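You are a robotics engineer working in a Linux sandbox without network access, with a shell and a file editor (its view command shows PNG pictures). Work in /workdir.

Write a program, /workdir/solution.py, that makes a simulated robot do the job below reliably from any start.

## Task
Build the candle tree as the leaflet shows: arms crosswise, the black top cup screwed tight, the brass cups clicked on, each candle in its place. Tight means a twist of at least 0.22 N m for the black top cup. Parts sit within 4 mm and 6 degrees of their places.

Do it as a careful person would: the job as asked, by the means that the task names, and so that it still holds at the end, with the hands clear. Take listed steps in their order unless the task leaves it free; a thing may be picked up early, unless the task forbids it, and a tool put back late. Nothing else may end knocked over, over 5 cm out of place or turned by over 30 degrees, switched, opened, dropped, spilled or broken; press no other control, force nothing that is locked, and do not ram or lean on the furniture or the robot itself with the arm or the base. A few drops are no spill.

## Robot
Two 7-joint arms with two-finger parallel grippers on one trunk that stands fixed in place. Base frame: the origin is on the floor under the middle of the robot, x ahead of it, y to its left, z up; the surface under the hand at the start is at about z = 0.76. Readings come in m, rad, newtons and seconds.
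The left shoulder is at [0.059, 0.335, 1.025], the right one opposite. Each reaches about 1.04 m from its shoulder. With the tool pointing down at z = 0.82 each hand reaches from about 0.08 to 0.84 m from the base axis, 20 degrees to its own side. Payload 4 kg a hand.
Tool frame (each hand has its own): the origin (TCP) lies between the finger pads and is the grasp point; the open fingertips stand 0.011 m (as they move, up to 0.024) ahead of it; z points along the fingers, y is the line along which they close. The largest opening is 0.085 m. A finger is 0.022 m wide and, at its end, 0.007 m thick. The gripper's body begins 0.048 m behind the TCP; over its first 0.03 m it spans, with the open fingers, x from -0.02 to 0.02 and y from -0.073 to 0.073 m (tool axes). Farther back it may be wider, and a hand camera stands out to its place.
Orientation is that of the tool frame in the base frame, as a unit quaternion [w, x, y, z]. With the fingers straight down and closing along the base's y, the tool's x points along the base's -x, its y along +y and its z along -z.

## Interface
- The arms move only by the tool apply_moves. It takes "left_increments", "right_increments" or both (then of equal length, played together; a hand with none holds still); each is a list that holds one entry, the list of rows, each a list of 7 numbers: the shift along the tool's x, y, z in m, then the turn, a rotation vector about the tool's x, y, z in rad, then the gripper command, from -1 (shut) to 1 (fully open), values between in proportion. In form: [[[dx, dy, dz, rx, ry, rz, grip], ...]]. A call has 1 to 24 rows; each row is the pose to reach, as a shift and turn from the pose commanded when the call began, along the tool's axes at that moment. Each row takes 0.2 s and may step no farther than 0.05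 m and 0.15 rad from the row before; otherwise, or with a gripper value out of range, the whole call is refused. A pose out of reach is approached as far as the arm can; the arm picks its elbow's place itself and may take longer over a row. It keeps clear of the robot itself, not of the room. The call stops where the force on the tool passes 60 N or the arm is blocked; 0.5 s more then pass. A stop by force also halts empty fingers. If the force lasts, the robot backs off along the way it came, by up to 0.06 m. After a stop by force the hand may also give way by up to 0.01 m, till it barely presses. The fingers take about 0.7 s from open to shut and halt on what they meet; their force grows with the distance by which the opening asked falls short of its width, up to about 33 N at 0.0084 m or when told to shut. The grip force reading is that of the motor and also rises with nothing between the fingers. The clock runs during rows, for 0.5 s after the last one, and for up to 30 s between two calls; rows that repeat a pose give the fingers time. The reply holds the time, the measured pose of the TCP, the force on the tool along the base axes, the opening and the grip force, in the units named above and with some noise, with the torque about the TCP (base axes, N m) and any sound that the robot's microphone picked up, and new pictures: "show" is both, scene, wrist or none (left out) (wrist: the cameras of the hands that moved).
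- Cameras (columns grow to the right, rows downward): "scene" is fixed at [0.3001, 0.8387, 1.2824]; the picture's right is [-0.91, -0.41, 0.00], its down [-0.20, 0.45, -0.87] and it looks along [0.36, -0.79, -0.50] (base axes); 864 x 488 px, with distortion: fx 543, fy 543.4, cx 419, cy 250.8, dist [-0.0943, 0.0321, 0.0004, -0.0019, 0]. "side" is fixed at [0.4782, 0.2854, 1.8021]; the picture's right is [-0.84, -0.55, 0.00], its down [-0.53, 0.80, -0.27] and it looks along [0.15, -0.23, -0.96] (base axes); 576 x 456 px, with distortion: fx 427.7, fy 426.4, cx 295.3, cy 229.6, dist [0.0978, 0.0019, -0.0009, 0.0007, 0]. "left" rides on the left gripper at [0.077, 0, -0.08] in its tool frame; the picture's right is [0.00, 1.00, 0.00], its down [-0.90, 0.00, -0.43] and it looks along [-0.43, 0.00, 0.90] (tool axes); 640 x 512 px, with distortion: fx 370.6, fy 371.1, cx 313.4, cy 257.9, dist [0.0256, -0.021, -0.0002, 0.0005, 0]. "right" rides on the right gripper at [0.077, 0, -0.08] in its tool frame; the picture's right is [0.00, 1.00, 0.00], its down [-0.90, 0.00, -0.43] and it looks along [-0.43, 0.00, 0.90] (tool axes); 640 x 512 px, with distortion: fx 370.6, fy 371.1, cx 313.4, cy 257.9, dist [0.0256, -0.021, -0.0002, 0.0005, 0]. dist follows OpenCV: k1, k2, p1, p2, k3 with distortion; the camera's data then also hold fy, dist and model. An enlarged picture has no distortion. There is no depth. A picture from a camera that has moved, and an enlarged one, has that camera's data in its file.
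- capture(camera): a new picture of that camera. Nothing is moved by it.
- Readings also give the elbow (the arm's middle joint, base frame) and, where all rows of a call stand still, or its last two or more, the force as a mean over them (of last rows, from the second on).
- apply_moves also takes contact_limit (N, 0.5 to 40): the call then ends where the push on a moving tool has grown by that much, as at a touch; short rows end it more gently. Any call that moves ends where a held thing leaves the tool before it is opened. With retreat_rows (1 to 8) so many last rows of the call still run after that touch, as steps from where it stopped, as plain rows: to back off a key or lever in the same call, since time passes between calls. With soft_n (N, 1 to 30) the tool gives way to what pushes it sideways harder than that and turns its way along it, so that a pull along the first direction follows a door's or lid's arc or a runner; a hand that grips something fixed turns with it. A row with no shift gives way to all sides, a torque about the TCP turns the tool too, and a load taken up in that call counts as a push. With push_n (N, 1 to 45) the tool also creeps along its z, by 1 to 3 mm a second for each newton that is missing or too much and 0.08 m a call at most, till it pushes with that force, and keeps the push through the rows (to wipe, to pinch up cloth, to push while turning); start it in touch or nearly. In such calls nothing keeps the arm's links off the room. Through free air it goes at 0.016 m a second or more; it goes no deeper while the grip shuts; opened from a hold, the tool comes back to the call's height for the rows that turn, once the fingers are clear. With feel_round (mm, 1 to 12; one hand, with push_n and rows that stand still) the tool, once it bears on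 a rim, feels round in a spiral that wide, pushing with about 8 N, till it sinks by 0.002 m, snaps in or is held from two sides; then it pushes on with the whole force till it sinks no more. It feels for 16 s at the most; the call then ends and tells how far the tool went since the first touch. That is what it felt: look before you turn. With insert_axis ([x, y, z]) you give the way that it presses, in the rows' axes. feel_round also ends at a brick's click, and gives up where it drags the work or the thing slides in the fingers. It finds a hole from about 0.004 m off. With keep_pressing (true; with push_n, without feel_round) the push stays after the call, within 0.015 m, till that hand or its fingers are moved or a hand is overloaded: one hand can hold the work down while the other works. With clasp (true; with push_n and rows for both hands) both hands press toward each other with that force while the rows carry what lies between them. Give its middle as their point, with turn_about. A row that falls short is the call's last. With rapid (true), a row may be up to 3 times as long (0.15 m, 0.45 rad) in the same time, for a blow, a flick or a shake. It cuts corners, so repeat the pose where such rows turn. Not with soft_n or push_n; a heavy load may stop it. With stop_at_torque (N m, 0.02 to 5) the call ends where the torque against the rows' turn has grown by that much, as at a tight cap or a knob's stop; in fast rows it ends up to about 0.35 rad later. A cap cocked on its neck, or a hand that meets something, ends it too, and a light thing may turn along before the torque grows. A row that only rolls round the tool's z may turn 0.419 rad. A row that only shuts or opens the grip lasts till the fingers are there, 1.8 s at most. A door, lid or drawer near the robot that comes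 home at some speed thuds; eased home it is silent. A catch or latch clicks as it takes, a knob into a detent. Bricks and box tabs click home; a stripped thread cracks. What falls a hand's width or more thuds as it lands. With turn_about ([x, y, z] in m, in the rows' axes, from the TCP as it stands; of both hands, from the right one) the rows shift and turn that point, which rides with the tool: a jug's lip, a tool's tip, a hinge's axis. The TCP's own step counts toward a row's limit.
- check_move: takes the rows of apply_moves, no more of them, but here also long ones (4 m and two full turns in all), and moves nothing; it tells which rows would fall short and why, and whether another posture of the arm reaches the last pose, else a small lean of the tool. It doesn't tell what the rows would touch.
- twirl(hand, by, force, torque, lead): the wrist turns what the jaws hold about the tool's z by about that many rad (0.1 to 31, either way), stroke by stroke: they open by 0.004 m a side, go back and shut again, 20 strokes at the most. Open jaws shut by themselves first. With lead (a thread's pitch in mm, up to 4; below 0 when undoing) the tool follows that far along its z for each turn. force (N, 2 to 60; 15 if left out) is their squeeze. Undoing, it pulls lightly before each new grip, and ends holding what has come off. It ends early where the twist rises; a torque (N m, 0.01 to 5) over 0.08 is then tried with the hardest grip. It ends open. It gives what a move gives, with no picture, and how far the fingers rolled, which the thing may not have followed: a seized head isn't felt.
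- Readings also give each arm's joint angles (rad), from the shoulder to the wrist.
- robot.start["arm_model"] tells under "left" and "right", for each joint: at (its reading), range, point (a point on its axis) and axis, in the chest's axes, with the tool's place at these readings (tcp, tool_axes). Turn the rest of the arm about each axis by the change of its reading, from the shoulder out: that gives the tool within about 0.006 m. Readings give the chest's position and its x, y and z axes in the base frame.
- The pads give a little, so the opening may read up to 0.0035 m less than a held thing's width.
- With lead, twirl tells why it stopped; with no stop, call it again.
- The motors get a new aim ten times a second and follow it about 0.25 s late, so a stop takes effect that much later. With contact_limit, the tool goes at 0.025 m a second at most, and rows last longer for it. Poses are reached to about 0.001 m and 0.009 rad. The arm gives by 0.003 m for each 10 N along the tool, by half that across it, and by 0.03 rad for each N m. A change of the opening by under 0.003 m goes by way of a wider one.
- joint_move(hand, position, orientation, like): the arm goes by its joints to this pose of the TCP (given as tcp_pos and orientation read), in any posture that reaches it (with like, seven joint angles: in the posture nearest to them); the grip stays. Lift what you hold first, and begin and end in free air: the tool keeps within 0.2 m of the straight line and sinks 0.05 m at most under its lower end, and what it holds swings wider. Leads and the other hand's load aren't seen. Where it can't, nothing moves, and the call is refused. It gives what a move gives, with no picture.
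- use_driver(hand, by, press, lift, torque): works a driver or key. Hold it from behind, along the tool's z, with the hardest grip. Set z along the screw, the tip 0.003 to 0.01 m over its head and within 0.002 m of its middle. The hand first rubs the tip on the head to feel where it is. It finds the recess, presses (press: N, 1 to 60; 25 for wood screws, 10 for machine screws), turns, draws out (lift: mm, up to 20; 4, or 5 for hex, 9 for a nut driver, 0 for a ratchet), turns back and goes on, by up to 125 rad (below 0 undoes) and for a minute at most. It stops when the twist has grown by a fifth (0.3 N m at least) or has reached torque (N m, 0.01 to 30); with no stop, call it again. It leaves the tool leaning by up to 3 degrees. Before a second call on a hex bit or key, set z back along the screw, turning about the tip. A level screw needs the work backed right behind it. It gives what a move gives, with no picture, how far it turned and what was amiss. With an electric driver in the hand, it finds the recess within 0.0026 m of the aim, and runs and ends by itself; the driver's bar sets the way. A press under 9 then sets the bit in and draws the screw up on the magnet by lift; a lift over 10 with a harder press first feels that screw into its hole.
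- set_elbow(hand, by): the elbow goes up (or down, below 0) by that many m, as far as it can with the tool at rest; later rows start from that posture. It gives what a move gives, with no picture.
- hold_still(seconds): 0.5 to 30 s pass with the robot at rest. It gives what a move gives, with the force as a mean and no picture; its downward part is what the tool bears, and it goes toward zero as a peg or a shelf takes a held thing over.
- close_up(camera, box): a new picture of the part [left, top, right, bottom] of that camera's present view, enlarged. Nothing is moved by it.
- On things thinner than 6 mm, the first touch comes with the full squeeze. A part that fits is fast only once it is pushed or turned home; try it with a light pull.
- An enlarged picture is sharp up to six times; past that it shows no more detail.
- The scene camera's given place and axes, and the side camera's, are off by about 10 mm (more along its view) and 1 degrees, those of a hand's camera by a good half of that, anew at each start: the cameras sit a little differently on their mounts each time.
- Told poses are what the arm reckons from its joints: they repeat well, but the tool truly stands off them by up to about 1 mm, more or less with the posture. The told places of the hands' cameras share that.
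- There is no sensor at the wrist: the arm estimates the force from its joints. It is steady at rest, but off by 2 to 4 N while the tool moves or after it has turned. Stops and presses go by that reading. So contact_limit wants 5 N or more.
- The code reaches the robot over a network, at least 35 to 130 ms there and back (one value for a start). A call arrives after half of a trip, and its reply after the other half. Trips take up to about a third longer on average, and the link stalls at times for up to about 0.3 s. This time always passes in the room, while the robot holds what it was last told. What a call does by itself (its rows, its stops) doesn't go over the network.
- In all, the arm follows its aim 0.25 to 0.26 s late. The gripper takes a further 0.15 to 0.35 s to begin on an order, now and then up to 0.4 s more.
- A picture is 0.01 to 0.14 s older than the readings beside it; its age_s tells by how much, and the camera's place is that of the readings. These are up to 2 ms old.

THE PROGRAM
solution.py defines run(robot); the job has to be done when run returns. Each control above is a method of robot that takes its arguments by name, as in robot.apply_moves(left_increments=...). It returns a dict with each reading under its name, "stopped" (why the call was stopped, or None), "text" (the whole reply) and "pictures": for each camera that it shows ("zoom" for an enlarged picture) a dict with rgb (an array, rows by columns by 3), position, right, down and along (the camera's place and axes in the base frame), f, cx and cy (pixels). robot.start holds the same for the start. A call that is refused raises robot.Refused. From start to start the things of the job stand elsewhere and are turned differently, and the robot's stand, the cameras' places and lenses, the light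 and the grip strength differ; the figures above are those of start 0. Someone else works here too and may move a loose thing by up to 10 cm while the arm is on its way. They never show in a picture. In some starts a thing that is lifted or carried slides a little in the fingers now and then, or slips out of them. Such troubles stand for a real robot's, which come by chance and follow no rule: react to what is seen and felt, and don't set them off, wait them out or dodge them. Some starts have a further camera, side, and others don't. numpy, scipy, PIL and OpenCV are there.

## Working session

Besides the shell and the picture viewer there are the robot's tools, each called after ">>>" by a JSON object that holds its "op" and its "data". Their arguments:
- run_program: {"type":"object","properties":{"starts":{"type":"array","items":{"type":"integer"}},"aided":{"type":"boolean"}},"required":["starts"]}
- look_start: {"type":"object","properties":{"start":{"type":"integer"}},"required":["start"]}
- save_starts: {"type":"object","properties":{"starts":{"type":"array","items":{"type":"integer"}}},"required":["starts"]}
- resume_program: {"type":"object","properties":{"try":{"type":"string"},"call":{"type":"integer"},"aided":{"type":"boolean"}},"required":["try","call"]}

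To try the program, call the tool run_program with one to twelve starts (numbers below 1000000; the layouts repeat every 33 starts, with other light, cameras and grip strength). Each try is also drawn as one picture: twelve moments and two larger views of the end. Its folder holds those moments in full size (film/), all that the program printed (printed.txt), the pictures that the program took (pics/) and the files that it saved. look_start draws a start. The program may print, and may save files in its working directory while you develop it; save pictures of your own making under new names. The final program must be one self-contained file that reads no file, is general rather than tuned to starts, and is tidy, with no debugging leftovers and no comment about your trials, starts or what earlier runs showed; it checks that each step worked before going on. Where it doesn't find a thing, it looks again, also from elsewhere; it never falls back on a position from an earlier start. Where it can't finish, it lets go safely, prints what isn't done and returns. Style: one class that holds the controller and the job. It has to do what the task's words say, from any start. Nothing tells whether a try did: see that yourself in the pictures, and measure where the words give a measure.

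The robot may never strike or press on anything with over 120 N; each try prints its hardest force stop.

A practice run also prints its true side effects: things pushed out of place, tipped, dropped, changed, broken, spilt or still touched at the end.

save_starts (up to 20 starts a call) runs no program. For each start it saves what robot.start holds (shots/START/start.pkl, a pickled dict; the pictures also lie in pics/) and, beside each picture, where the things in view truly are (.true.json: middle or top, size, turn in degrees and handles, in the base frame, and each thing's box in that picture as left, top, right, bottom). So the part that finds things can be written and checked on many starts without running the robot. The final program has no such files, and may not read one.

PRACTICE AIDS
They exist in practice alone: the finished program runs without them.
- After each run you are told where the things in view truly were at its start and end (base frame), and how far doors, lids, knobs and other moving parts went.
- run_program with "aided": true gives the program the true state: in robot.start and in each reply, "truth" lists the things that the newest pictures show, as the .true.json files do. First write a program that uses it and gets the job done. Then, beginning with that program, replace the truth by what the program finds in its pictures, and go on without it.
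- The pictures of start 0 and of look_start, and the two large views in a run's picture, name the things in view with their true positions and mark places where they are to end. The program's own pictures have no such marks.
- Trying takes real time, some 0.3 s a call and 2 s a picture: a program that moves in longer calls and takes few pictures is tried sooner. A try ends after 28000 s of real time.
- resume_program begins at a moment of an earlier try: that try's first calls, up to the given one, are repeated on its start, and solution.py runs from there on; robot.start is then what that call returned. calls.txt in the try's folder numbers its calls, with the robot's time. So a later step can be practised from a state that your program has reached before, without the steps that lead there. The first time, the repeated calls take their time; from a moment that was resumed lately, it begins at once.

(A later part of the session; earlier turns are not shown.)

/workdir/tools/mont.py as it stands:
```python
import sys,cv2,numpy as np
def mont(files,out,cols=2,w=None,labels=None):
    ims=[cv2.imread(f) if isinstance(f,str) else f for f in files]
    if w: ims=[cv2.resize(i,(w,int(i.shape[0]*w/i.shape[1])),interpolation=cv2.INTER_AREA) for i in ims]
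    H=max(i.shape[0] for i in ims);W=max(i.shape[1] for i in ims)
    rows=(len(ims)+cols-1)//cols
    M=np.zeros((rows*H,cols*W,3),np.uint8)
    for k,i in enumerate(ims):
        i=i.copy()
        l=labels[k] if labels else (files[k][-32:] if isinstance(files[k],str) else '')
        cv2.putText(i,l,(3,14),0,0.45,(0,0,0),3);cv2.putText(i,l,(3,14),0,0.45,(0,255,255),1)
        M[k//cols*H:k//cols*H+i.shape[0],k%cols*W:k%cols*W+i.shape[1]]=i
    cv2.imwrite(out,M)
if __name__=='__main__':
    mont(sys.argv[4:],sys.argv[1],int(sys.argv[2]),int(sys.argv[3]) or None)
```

```bash
cd /workdir; cat > tools/odd.py <<'E'
import json,glob,sys,pickle,numpy as np
from collections import defaultdict
A=defaultdict(list)
for s in range(33):
    things={}
    d=pickle.load(open(f'shots/{s}/start.pkl','rb'))
    for f in sorted(glob.glob(f'shots/{s}/pics/*.true.json')):
        for t in json.load(open(f))['things']:
            things.setdefault((t['name'],tuple(t['centre'])),t)
    out=[]
    for k,t in sorted(things.items()):
        A[t['name']].append(t['centre']+t['size'])
        n=''.join(w[0] for w in t['name'].split())
        if t['tilt']>0: out.append(f"{n}:t{t['tilt']}z{t['centre'][2]}")
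        elif t['foot_top_z'][0] not in (0.76,0.769,0.777): out.append(f"{n}:f{t['foot_top_z'][0]}")
        if 'base' in t['name']: b=t['centre'][:2]
    print(s,len(things),'side' in d['pictures'],b,d['chest position'][2],' '.join(out))
for k,v in A.items():
    v=np.array(v);print(k,len(v),v.min(0),v.max(0))
E
python3 tools/odd.py
```

```text
0 16 True [0.708, 0.11] 1.0248 btc:t101z0.776 gtc:t90z0.77 lwa:t41z0.776 wtc:t90z0.77
1 16 True [0.747, 0.014] 1.0248 lwa:t3z0.775 swa:t5z0.784 swb:t90z0.772
2 16 True [0.635, 0.017] 1.0247 gtc:t90z0.77 lwa:t6z0.779 wtc:t90z0.77
3 16 True [0.721, 0.211] 1.0248 gtc:t90z0.77 gtc:t90z0.77 wtc:t90z0.77
4 16 True [0.675, -0.002] 1.0248 lwa:t5z0.774 rtc:t90z0.77 swa:t7z0.786 wtc:f0.773
5 16 True [0.714, -0.027] 1.0247 
6 16 True [0.543, 0.029] 1.0249 lwa:t5z0.774 swa:t6z0.776
7 16 True [0.604, 0.101] 1.025 btc:t58z0.776 bcc:t45z0.777 gtc:t90z0.77 gtc:f0.773 lwa:t7z0.782 wtc:t90z0.77 wgb:t23z0.781
8 16 True [0.698, 0.069] 1.0248 lwa:t3z0.775
9 16 True [0.721, 0.019] 1.0247 bcc:t51z0.778 lwa:t20z0.773
10 16 True [0.593, 0.093] 1.0249 lwa:t5z0.778
11 16 True [0.608, -0.016] 1.0248 lwa:t6z0.776 swa:t5z0.785 swb:t90z0.772 wtc:t90z0.77 wgb:t17z0.78
12 16 True [0.739, 0.095] 1.0248 bcc:t47z0.777 lwa:t3z0.774 rtc:t90z0.77
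13 16 True [0.731, 0.121] 1.0248 bcc:t45z0.777 swa:t6z0.786 wtc:t90z0.77
14 16 True [0.577, 0.19] 1.0247 rtc:f0.773 swb:t90z0.772 wtc:f0.773 wtc:t90z0.77 wgb:t18z0.78
15 16 True [0.564, 0.131] 1.0248 btc:t101z0.776 gtc:f0.773 wtc:t90z0.77
16 16 True [0.577, 0.103] 1.0249 gtc:t90z0.77 lwa:t5z0.778 rtc:t90z0.77 swb:t90z0.772
17 16 True [0.651, 0.153] 1.0248 gtc:f0.773 lwa:t4z0.774 swb:t90z0.772 wtc:t90z0.77
18 16 True [0.745, 0.115] 1.0248 lwa:t5z0.782
19 16 True [0.607, 0.101] 1.0248 lwa:t6z0.776 rrb:t90z0.779 swa:t6z0.785 wtc:f0.773 wgb:t19z0.78
20 16 True [0.559, 0.055] 1.0248 bcc:t44z0.777 wtc:f0.773
21 16 True [0.556, 0.11] 1.0247 bcc:t45z0.777
22 16 True [0.597, 0.091] 1.0249 swb:t90z0.772 wtc:t90z0.77
23 16 True [0.647, 0.008] 1.0246 gtc:t90z0.77 gtc:f0.773 lwa:t4z0.774 wtc:t90z0.77 wgb:t22z0.78
24 16 True [0.614, 0.071] 1.0247 bcc:t44z0.777 gtc:t90z0.77 lwa:t5z0.775 wtc:t90z0.77
25 16 True [0.719, -0.062] 1.0246 gtc:f0.773 lwa:t7z0.775 rtc:t90z0.77 swa:t24z0.774
26 16 True [0.482, -0.005] 1.0248 gtc:t90z0.77 lwa:t21z0.773 rtc:f0.773 swb:t90z0.772 wtc:t90z0.77
27 16 True [0.63, -0.017] 1.0249 lwa:t6z0.784 rtc:t90z0.77
28 16 True [0.628, -0.022] 1.0247 gtc:t90z0.77
29 16 True [0.61, -0.011] 1.0247 wtc:t90z0.77
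30 16 True [0.645, 0.015] 1.0247 gtc:t57z0.788 gtc:t90z0.77 lwa:t6z0.78 rtc:t90z0.77 swb:t90z0.772
31 16 True [0.731, 0.106] 1.0247 swa:t6z0.785
32 16 True [0.592, 0.046] 1.025 gtc:t90z0.77 lwa:t6z0.784 rtc:t90z0.77 swb:t90z0.772 wtc:t90z0.77 wtc:f0.773
black top cup 33 [ 0.402 -0.407  0.775  0.035  0.035  0.03 ] [0.738 0.003 0.784 0.035 0.035 0.03 ]
brass candle cup 132 [ 0.381 -0.475  0.775  0.042  0.042  0.03 ] [0.759 0.168 0.784 0.042 0.042 0.03 ]
candle tree base 33 [ 0.482 -0.062  0.831  0.14   0.14   0.142] [0.747 0.211 0.831 0.14  0.14  0.142]
green taper candle 66 [ 0.421 -0.373  0.77   0.02   0.02   0.076] [0.804 0.008 0.811 0.02  0.02  0.076]
long wooden arm 33 [0.479 0.266 0.769 0.224 0.028 0.018] [0.759 0.586 0.786 0.224 0.028 0.018]
red taper candle 33 [ 0.47  -0.355  0.77   0.02   0.02   0.076] [0.846 0.009 0.811 0.02  0.02  0.076]
round red bead 33 [ 0.432 -0.073  0.778  0.039  0.037  0.036] [0.763 0.588 0.787 0.039 0.037 0.036]
short wooden arm 33 [0.483 0.121 0.769 0.148 0.028 0.018] [0.756 0.538 0.786 0.148 0.028 0.018]
slim white bead 33 [0.385 0.123 0.772 0.026 0.025 0.026] [0.808 0.411 0.782 0.026 0.025 0.026]
white taper candle 66 [ 0.365 -0.391  0.77   0.02   0.02   0.076] [0.877 0.062 0.811 0.02  0.02  0.076]
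wide green bead 33 [ 0.391 -0.096  0.775  0.04   0.038  0.03 ] [0.76  0.518 0.784 0.04  0.038 0.03 ]
```

```bash
cd /workdir; cat > lib0.py <<'E'
import numpy as np, cv2, pickle, time, os
from scipy.spatial.transform import Rotation as Rot
def q2R(q): return Rot.from_quat([q[1],q[2],q[3],q[0]]).as_matrix()
def R2q(R):
    q=Rot.from_matrix(R).as_quat(); return [q[3],q[0],q[1],q[2]]
def rv(v): return Rot.from_rotvec(np.array(v,float)).as_matrix()
DOWN=np.diag([-1.,1,-1])
class B:
    def __init__(s,robot):
        s.r=robot; s.last=robot.start
        s.p={h:np.array(s.last[h+'_tcp_pos']) for h in('left','right')}
        s.R={h:q2R(s.last[h+'_orientation']) for h in('left','right')}
        s.g={h:1. for h in('left','right')}
    def move(s,h,p=None,R=None,g=None,step=0.045,astep=0.14,hold=0,**kw):
        p=s.p[h] if p is None else np.array(p,float); R=s.R[h] if R is None else R
        if g is not None: s.g[h]=g
        p0,R0=s.p[h].copy(),s.R[h].copy()
        w=Rot.from_matrix(R0.T@R).as_rotvec()
        n=int(max(1,np.ceil(np.linalg.norm(p-p0)/step),np.ceil(np.linalg.norm(w)/astep)))
        P=[(p0+(p-p0)*k/n,R0@rv(w*k/n)) for k in range(1,n+1)]+[(p,R)]*hold
        while P:
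            c,P=P[:24],P[24:]
            rows=[[*(s.R[h].T@(a-s.p[h])),*Rot.from_matrix(s.R[h].T@b).as_rotvec(),s.g[h]] for a,b in c]
            rows=[[float(x) for x in r] for r in rows]
            s.last=s.r.apply_moves(**{h+'_increments':[rows]},**kw)
            s.p[h],s.R[h]=c[-1]
            if s.last['stopped']:
                print('STOP',s.last['stopped']); s.sync(h); break
        e=np.linalg.norm(s.p[h]-s.last[h+'_tcp_pos'])
        if e>0.002: print('off',e,s.last['text'])
        return s.last
    def sync(s,h):
        s.p[h]=np.array(s.last[h+'_tcp_pos']); s.R[h]=q2R(s.last[h+'_orientation'])
    def cam_pose(s,target,dist,yaw,pitch):
        # pitch: camera axis angle from straight down
        R=rv([0,0,yaw])@rv([0,-(pitch-np.arctan2(.433,.901)),0])@DOWN
        along=R@np.array([-.433,0,.901])
        c=np.array(target)-dist*along
        return c-R@np.array([.077,0,-.08]),R
def proj(pic,P):
    d=np.array(P)-pic['position']; z=d@pic['along']
    return np.array([pic['cx']+pic['f']*(d@pic['right'])/z,pic['cy']+pic.get('fy',pic['f'])*(d@pic['down'])/z]),z
E
cat lib0.py > solution.py; cat >> solution.py <<'E'
def run(robot):
    b=B(robot)
    print([m for m in dir(robot) if not m.startswith('_')])
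    for t in robot.start['truth']: print(t)
    t0=time.time()
    p,R=b.cam_pose([0.93,-0.05,0.88],0.38,0,0.9)
    r=b.move('right',p,R)
    print(r['text'],time.time()-t0)
    r=robot.capture(camera='right'); print(r['text'],r.keys(),time.time()-t0)
    r=robot.close_up(camera='right',box=[100,80,540,432]); print(r['text'],time.time()-t0)
    print({k:(v if k!='rgb' else v.shape) for k,v in r['pictures']['zoom'].items()})
    for bx in ([100,80,320,256],[320,80,540,256],[100,256,320,432],[320,256,540,432]):
        r=robot.close_up(camera='right',box=bx)
    print(time.time()-t0)
E
```

```text
(no output)
```

>>> {"op": "run_program", "data": {"starts": [0], "aided": true}}

```text
start 0: the program ran to its end; ended at 2 s after 7 calls; force stops 0; side effects: none; picture: runs/003_start0/film.png
truly, at the start (base frame, m): candle tree base middle [0.708, 0.11, 0.831], turned -33.0 degrees; wide green bead middle [0.61, 0.356, 0.784], turned 110.0 degrees; round red bead middle [0.692, 0.387, 0.787], turned -6.0 degrees; slim white bead middle [0.783, 0.394, 0.782], turned -21.0 degrees; long wooden arm middle [0.696, 0.472, 0.776], turned 178.0 degrees; short wooden arm middle [0.554, 0.161, 0.769], turned 78.0 degrees; green taper candle middle [0.726, -0.075, 0.807], turned 49.0 degrees; green taper candle middle [0.67, 0.008, 0.77], turned 0.0 degrees; white taper candle middle [0.672, -0.196, 0.807], turned 75.0 degrees; white taper candle middle [0.801, 0.01, 0.77], turned 0.0 degrees; red taper candle middle [0.742, -0.116, 0.807], turned -167.0 degrees; black top cup middle [0.528, -0.228, 0.776], turned -99.0 degrees; brass candle cup middle [0.572, -0.118, 0.784], turned -132.0 degrees; brass candle cup middle [0.563, 0.043, 0.775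], turned -19.0 degrees; brass candle cup middle [0.718, -0.311, 0.775], turned 102.0 degrees; brass candle cup middle [0.72, -0.198, 0.784], turned -90.0 degrees
truly, at the end (base frame, m): candle tree base middle [0.708, 0.11, 0.831], turned -33.0 degrees; wide green bead middle [0.61, 0.356, 0.784], turned 110.0 degrees; round red bead middle [0.692, 0.387, 0.787], turned -6.0 degrees; slim white bead middle [0.783, 0.394, 0.782], turned -21.0 degrees; long wooden arm middle [0.696, 0.472, 0.776], turned 178.0 degrees; short wooden arm middle [0.554, 0.161, 0.769], turned 78.0 degrees; green taper candle middle [0.726, -0.075, 0.807], turned 49.0 degrees; green taper candle middle [0.67, 0.008, 0.77], turned 0.0 degrees; white taper candle middle [0.672, -0.196, 0.807], turned 75.0 degrees; white taper candle middle [0.801, 0.01, 0.77], turned 0.0 degrees; red taper candle middle [0.742, -0.116, 0.807], turned -167.0 degrees; black top cup middle [0.528, -0.228, 0.776], turned -99.0 degrees; brass candle cup middle [0.572, -0.118, 0.784], turned -132.0 degrees; brass candle cup middle [0.563, 0.043, 0.775], turned -19.0 degrees; brass candle cup middle [0.718, -0.311, 0.775], turned 102.0 degrees; brass candle cup middle [0.72, -0.198, 0.784], turned -90.0 degrees
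008, 0.77], 'size': [0.02, 0.02, 0.076], 'yaw': 0.0, 'tilt': 90, 'foot_top_z': [0.756, 0.784]}
{'name': 'white taper candle', 'centre': [0.672, -0.196, 0.807], 'size': [0.02, 0.02, 0.076], 'yaw': 75.0, 'tilt': 0, 'foot_top_z': [0.769, 0.845]}
{'name': 'white taper candle', 'centre': [0.801, 0.01, 0.77], 'size': [0.02, 0.02, 0.076], 'yaw': 0.0, 'tilt': 90, 'foot_top_z': [0.756, 0.784]}
{'name': 'red taper candle', 'centre': [0.742, -0.116, 0.807], 'size': [0.02, 0.02, 0.076], 'yaw': -167.0, 'tilt': 0, 'foot_top_z': [0.769, 0.845]}
{'name': 'black top cup', 'centre': [0.528, -0.228, 0.776], 'size': [0.035, 0.035, 0.03], 'yaw': -99.0, 'tilt': 101, 'foot_top_z': [0.749, 0.804]}
{'name': 'brass candle cup', 'centre': [0.572, -0.118, 0.784], 'size': [0.042, 0.042, 0.03], 'yaw': -132.0, 'tilt': 0, 'foot_top_z': [0.769, 0.799]}
{'name': 'brass candle cup', 'centre': [0.563, 0.043, 0.775], 'size': [0.042, 0.042, 0.03], 'yaw': -19.0, 'tilt': 0, 'foot_top_z': [0.76, 0.79]}
{'name': 'brass candle cup', 'centre': [0.718, -0.311, 0.775], 'size': [0.042, 0.042, 0.03], 'yaw': 102.0, 'tilt': 0, 'foot_top_z': [0.76, 0.79]}
{'name': 'brass candle cup', 'centre': [0.72, -0.198, 0.784], 'size': [0.042, 0.042, 0.03], 'yaw': -90.0, 'tilt': 0, 'foot_top_z': [0.769, 0.799]}
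t: 1.9
left_tcp_pos: [0.4294, 0.1654, 1.0556]
left_orientation: [0.001, 0.0, 1.0, 0.0]
left_contact_force: [0.3, -0.1, -0.9]
left_torque: [0.07, 0.07, 0.09]
left_width: 0.0853
left_grasp_force: 0.0
left_joint angles: [-0.192, 0.339, -0.843, 1.539, 0.257, 1.377, 2.47]
left_elbow: [0.191, 0.363, 1.4231]
right_tcp_pos: [0.7365, -0.05, 1.0776]
right_orientation: [0.223, 0.0, 0.975, 0.002]
right_contact_force: [0.5, -1.9, 0.0]
right_torque: [0.18, -0.1, 0.07]
right_width: 0.0853
right_grasp_force: 0.0
right_joint angles: [0.288, 0.846, -0.632, 0.665, 0.74, 1.363, 2.466]
right_elbow: [0.3611, -0.2471, 1.3069]
right joints allow a turn about the tool's z of: [5.76, -0.524]
chest position: [0.0001, -0.0001, 1.0248]
chest axes: [[1.0, 0.0001, 0.0], [-0.0001, 1.0, 0.0], [0.0, 0.0, 1.0]] 1.9395344257354736
taken dict_keys(['stopped', 'text', 'taken', 'truth', 'pictures']) 3.5632712841033936
1.46 times; it has an f, cx and cy of its own 4.821606397628784
{'position': array([ 0.6331, -0.0496,  1.1152]), 'right': array([0.0011, 1.    , 0.0043]), 'down': array([ 0.623 , -0.004 ,  0.7822]), 'along': array([ 0.7822,  0.0018, -0.623 ]), 'f': 542.2, 'cx': 310.6, 'cy': 258.6, 'age_s': 0.04, 'rgb': (512, 640, 3)}
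8.576311349868774
```

```bash
cd /workdir; ls -R runs/003_start0; head -3 runs/003_start0/printed.txt; cat runs/003_start0/calls.txt; python3 tools/mont.py v/a.png 2 0 $(ls runs/003_start0/pics/*.png | grep -v 000_)
```

```text
runs/003_start0:
calls.txt
film
film.png
pics
printed.txt
solution.py

runs/003_start0/film:
00_0s.png
01_0s.png
02_0s.png
03_0s.png
04_0s.png
05_0s.png
06_2s.png
07_2s.png
08_2s.png
09_2s.png
10_2s.png
11_2s.png

runs/003_start0/pics:
000_left.json
000_left.png
000_right.json
000_right.png
000_scene.json
000_scene.png
000_side.json
000_side.png
002_right.json
002_right.png
003_zoom.json
003_zoom.png
004_zoom.json
004_zoom.png
005_zoom.json
005_zoom.png
006_zoom.json
006_zoom.png
007_zoom.json
007_zoom.png
['Refused', 'start']
{'name': 'candle tree base', 'centre': [0.708, 0.11, 0.831], 'size': [0.14, 0.14, 0.142], 'yaw': -33.0, 'tilt': 0, 'foot_top_z': [0.76, 0.902]}
{'name': 'wide green bead', 'centre': [0.61, 0.356, 0.784], 'size': [0.04, 0.038, 0.03], 'yaw': 110.0, 'tilt': 0, 'foot_top_z': [0.769, 0.799]}
1 1.9 s apply_moves
2 2.0 s capture
3 2.0 s close_up
4 2.1 s close_up
5 2.1 s close_up
6 2.2 s close_up
7 2.2 s close_up
```

View /workdir/v/a.png

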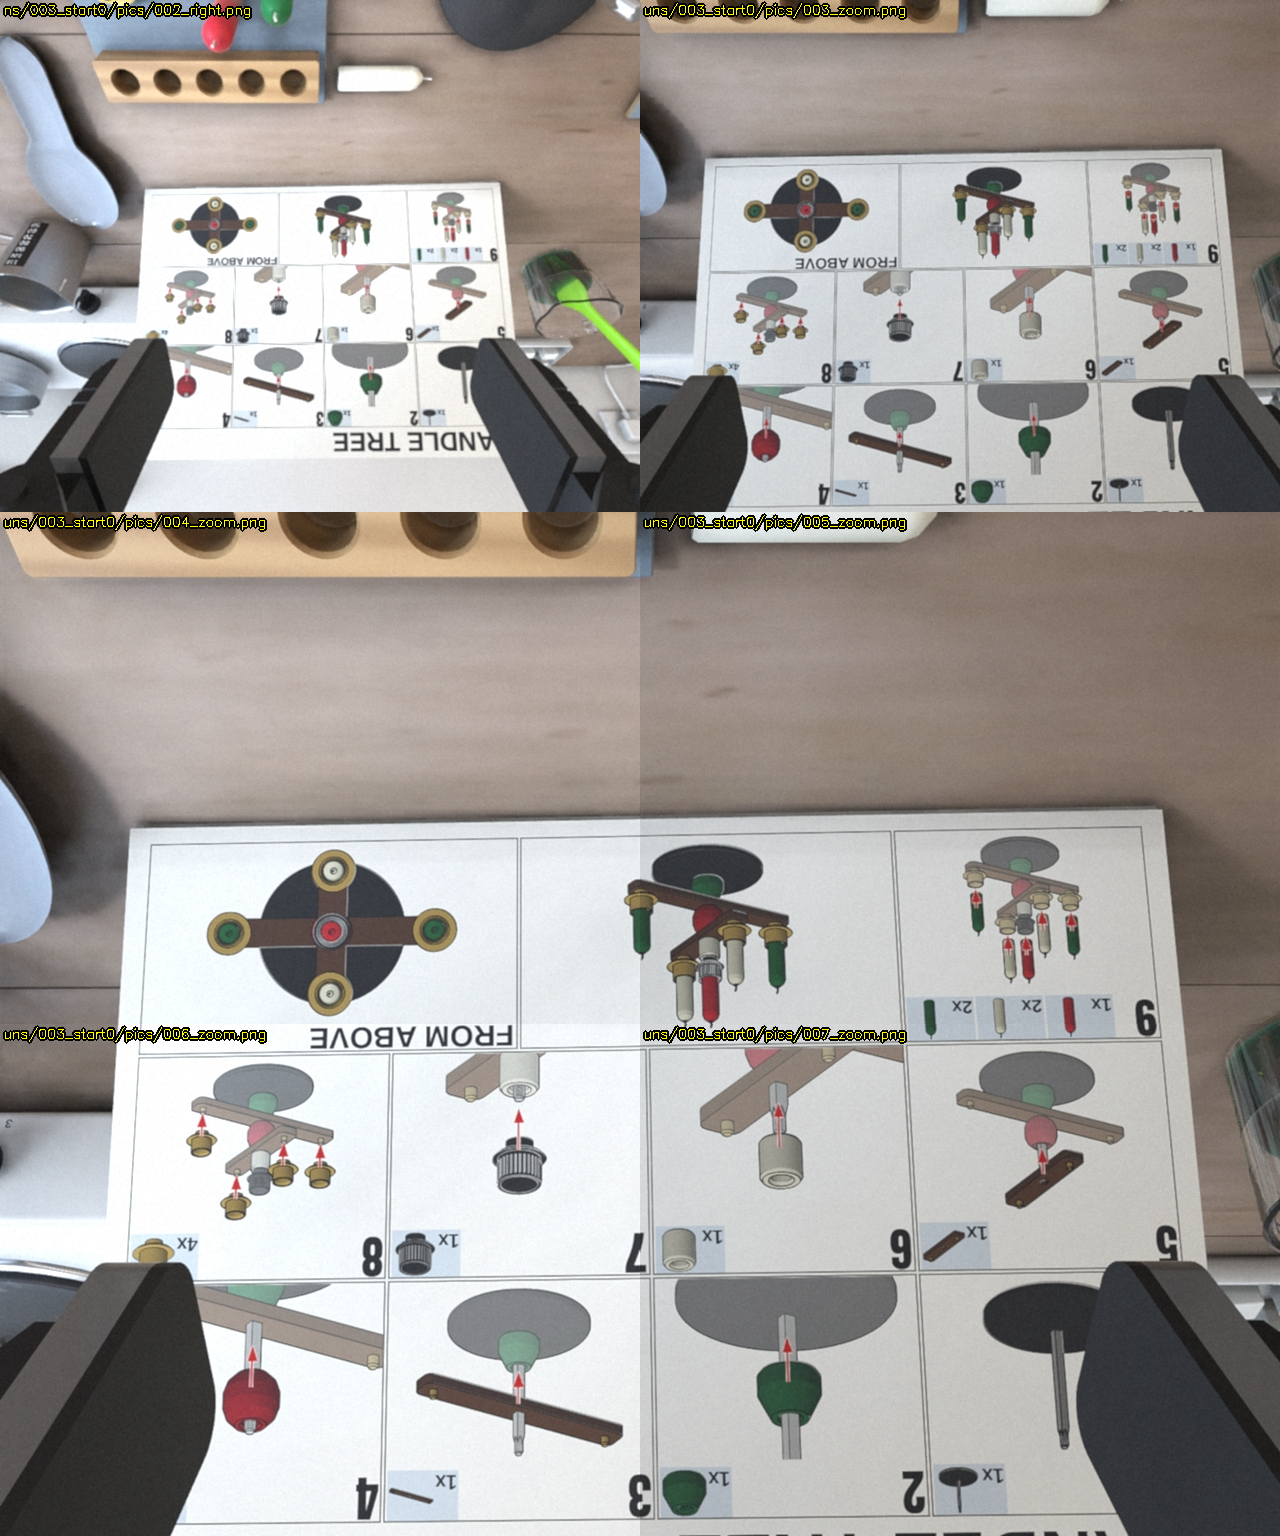

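```bash
cd /workdir; cat > tools/leaf.py <<'E'
import sys,cv2,numpy as np,pickle,json
sys.path.insert(0,'tools');sys.path.insert(0,'.')
from mont import mont
ims=[]
ref=cv2.rotate(cv2.imread('runs/003_start0/pics/002_right.png'),cv2.ROTATE_180)
for s in range(33):
    d=pickle.load(open(f'shots/{s}/start.pkl','rb'))
    p=d['pictures']['scene']
    b=[t for t in json.load(open(f'shots/{s}/pics/000_side.true.json'))['things']+json.load(open(f'shots/{s}/pics/000_scene.true.json'))['things'] if 'base' in t['name']][0]['centre']
    # rectify on the approximate plane
    o=np.array([b[0]+0.19,b[1]-0.12,0.76]); u=np.array([0,-1,0]); v=np.array([np.cos(1.0),0,np.sin(1.0)])
    U,V=np.meshgrid(np.linspace(-.33,.33,400),np.linspace(.36,-.04,240))
    P=o+U[...,None]*u+V[...,None]*v-p['position']
    z=P@p['along'];x=P@p['right']/z;y=P@p['down']/z;r2=x*x+y*y;k=1+p['dist'][0]*r2+p['dist'][1]*r2*r2
    ims.append(cv2.remap(p['rgb'][...,::-1].copy(),(p['cx']+p['f']*x*k).astype('f'),(p['cy']+p['f']*y*k).astype('f'),cv2.INTER_CUBIC))
mont(ims,'v/a.png',5,labels=[str(i) for i in range(33)])
E
python3 tools/leaf.py
```

```text
(no output)
```

View /workdir/v/a.png

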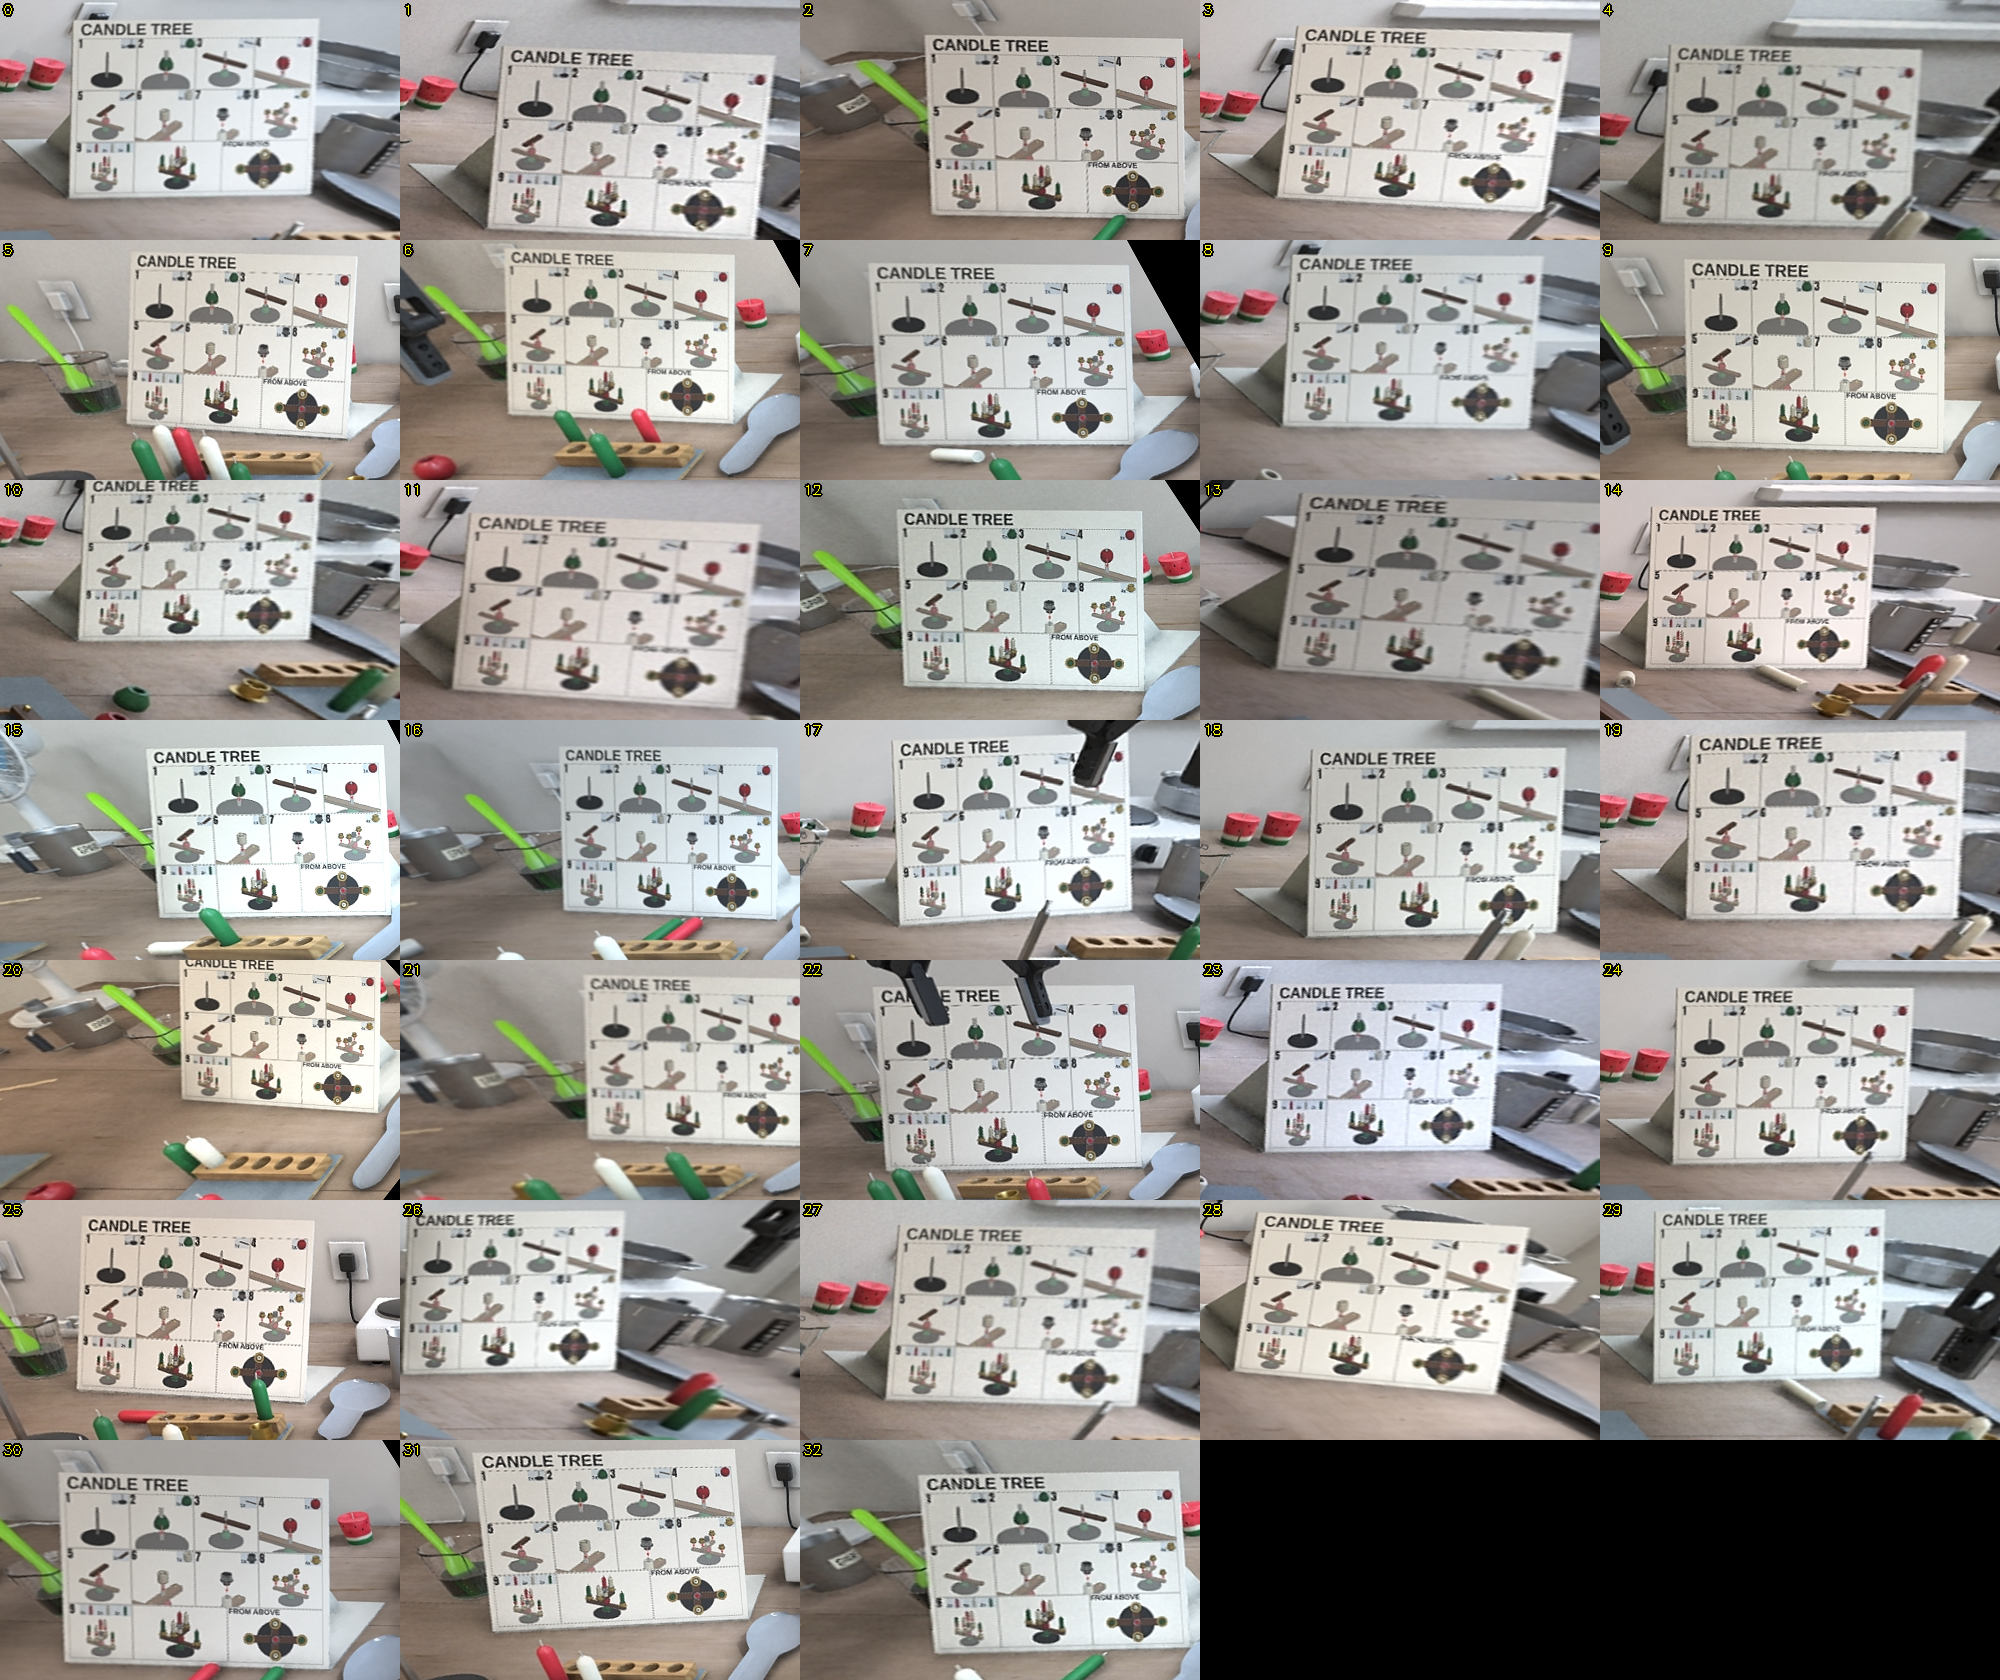

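```bash
cd /workdir; cat lib0.py > solution.py; cat >> solution.py <<'E'
def zoom(b,h,P,size):
    R=b.R[h]; c=b.p[h]+R@[.077,0,-.08]
    pic=dict(b.r.start['pictures'][h]); pic.update(position=c,right=R@[0,1,0],down=R@[-.901,0,-.433],along=R@[-.433,0,.901])
    uv,z=proj(pic,P); w=max(54,pic['f']*size/z/2)
    return b.r.close_up(camera=h,box=[int(uv[0]-w),int(uv[1]-w*.8),int(uv[0]+w),int(uv[1]+w*.8)])
def run(robot):
    b=B(robot)
    T=robot.start['truth']
    def get(n,k=0): return np.array([t for t in T if n in t['name']][k]['centre'])
    b.move('right',[0.4,-0.35,1.1])
    for n,dz,size in (('base',0.055,0.06),('base',-0.03,0.2),('short',0,0.18),('green bead',0,.06),('red bead',0,.06),('white bead',0,.06)):
        P=get(n)+[0,0,dz]
        for pitch in (0.0,1.2):
            p,R=b.cam_pose(P,0.2 if dz>=0 else 0.3,0,pitch)
            b.move('left',p,R)
            zoom(b,'left',P,size)
    b.move('left',[0.4,0.35,1.1],DOWN)
    for n,k,size in (('black',0,0.06),('brass',0,.06),('green taper',1,0.1)):
        P=get(n,k)
        for pitch in (0.0,1.2):
            p,R=b.cam_pose(P,0.22,0,pitch)
            b.move('right',p,R)
            zoom(b,'right',P,size)
E
```

```text
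(no output)
```

>>> {"op": "run_program", "data": {"starts": [0], "aided": true}}

```text
start 0: the program ran to its end; ended at 67 s after 38 calls; force stops 0; side effects: none; picture: runs/004_start0/film.png
truly, at the start (base frame, m): candle tree base middle [0.708, 0.11, 0.831], turned -33.0 degrees; wide green bead middle [0.61, 0.356, 0.784], turned 110.0 degrees; round red bead middle [0.692, 0.387, 0.787], turned -6.0 degrees; slim white bead middle [0.783, 0.394, 0.782], turned -21.0 degrees; long wooden arm middle [0.696, 0.472, 0.776], turned 178.0 degrees; short wooden arm middle [0.554, 0.161, 0.769], turned 78.0 degrees; green taper candle middle [0.726, -0.075, 0.807], turned 49.0 degrees; green taper candle middle [0.67, 0.008, 0.77], turned 0.0 degrees; white taper candle middle [0.672, -0.196, 0.807], turned 75.0 degrees; white taper candle middle [0.801, 0.01, 0.77], turned 0.0 degrees; red taper candle middle [0.742, -0.116, 0.807], turned -167.0 degrees; black top cup middle [0.528, -0.228, 0.776], turned -99.0 degrees; brass candle cup middle [0.572, -0.118, 0.784], turned -132.0 degrees; brass candle cup middle [0.563, 0.043, 0.775], turned -19.0 degrees; brass candle cup middle [0.718, -0.311, 0.775], turned 102.0 degrees; brass candle cup middle [0.72, -0.198, 0.784], turned -90.0 degrees
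truly, at the end (base frame, m): candle tree base middle [0.708, 0.11, 0.831], turned -33.0 degrees; wide green bead middle [0.555, 0.336, 0.775], turned 130.0 degrees; round red bead middle [0.738, 0.301, 0.787], turned -23.0 degrees; slim white bead middle [0.783, 0.394, 0.782], turned -21.0 degrees; long wooden arm middle [0.694, 0.478, 0.769], turned -178.0 degrees; short wooden arm middle [0.554, 0.161, 0.769], turned 78.0 degrees; green taper candle middle [0.726, -0.075, 0.807], turned 49.0 degrees; green taper candle middle [0.67, 0.008, 0.77], turned 0.0 degrees; white taper candle middle [0.672, -0.196, 0.807], turned 75.0 degrees; white taper candle middle [0.801, 0.01, 0.77], turned 0.0 degrees; red taper candle middle [0.742, -0.116, 0.807], turned -167.0 degrees; black top cup middle [0.528, -0.228, 0.776], turned -99.0 degrees; brass candle cup middle [0.572, -0.118, 0.784], turned -132.0 degrees; brass candle cup middle [0.563, 0.043, 0.775], turned -19.0 degrees; brass candle cup middle [0.718, -0.311, 0.775], turned 102.0 degrees; brass candle cup middle [0.72, -0.198, 0.784], turned -90.0 degrees
3, -0.002]
left_contact_force: [2.3, -0.1, 0.0]
left_torque: [0.01, 0.28, -0.28]
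left_width: 0.0853
left_grasp_force: 0.0
left_joint angles: [-1.147, 1.157, -1.51, 2.532, 2.108, 1.138, 1.503]
left_elbow: [0.2069, 0.6842, 1.1991]
right_tcp_pos: [0.4793, -0.1257, 0.8423]
right_orientation: [0.36, 0.001, 0.933, 0.002]
right_contact_force: [1.3, -2.3, 0.8]
right_torque: [0.35, -0.09, 0.21]
right_width: 0.0853
right_grasp_force: 0.0
right_joint angles: [0.487, 0.609, -0.368, 2.347, 2.058, 0.775, 0.428]
right_elbow: [0.2738, -0.223, 1.3709]
right joints allow a turn about the tool's z of: [3.84, -3.665]
chest position: [0.0001, -0.0001, 1.0248]
chest axes: [[1.0, 0.0, 0.0], [0.0, 1.0, 0.0], [0.0, 0.0, 1.0]]
off 0.06555798201822387 t: 62.8
left_tcp_pos: [0.4685, 0.3955, 0.8503]
left_orientation: [0.332, -0.002, 0.943, -0.002]
left_contact_force: [0.5, -0.6, -1.4]
left_torque: [0.2, 0.08, -0.28]
left_width: 0.0853
left_grasp_force: 0.1
left_joint angles: [-1.147, 1.157, -1.508, 2.532, 2.108, 1.138, 1.503]
left_elbow: [0.2071, 0.6829, 1.2]
right_tcp_pos: [0.6559, -0.0287, 0.8607]
right_orientation: [-0.098, -0.001, 0.995, 0.002]
right_contact_force: [-1.9, -0.9, 0.9]
right_torque: [0.16, -0.42, -0.06]
right_width: 0.0853
right_grasp_force: 0.1
right_joint angles: [0.422, 1.382, -0.759, 0.033, 0.663, 1.911, 2.676]
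right_elbow: [0.439, -0.1669, 1.1081]
right hand out of reach, approached as far as the arm can: row 8 (row 8: joint 4 at its end (1 is at the shoulder); short by 0.029 m and 0.14 rad)
right joints allow a turn about the tool's z of: [5.585, -0.349]
chest position: [0.0001, -0.0001, 1.0248]
chest axes: [[1.0, 0.0, 0.0], [0.0, 1.0, 0.0], [0.0, 0.0, 1.0]]
off 0.07363009999645098 t: 67.0
left_tcp_pos: [0.4684, 0.3954, 0.8502]
left_orientation: [0.332, -0.002, 0.943, -0.002]
left_contact_force: [1.1, 0.2, 0.6]
left_torque: [0.11, 0.24, -0.32]
left_width: 0.0853
left_grasp_force: 0.1
left_joint angles: [-1.147, 1.157, -1.508, 2.532, 2.108, 1.136, 1.503]
left_elbow: [0.2071, 0.6829, 1.2]
right_tcp_pos: [0.5415, -0.0275, 0.7893]
right_orientation: [0.483, 0.002, 0.876, 0.002]
right_contact_force: [1.2, -2.2, -1.1]
right_torque: [0.17, -0.3, 0.41]
right_width: 0.0853
right_grasp_force: 0.1
right_joint angles: [0.77, 0.979, -0.234, 2.086, 2.147, 1.112, 0.206]
right_elbow: [0.314, -0.0911, 1.2609]
right joints allow a turn about the tool's z of: [4.014, -4.189]
chest position: [0.0001, -0.0001, 1.0248]
chest axes: [[1.0, 0.0, 0.0], [0.0, 1.0, 0.0], [0.0, 0.0, 1.0]]
```

```bash
cd /workdir; d=$(ls -d runs/* | tail -1); python3 tools/mont.py v/a.png 3 0 $(ls $d/pics/*zoom.png | head -9);  python3 tools/mont.py v/b.png 3 0 $(ls $d/pics/*zoom.png | tail -9)
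```

```text
(no output)
```

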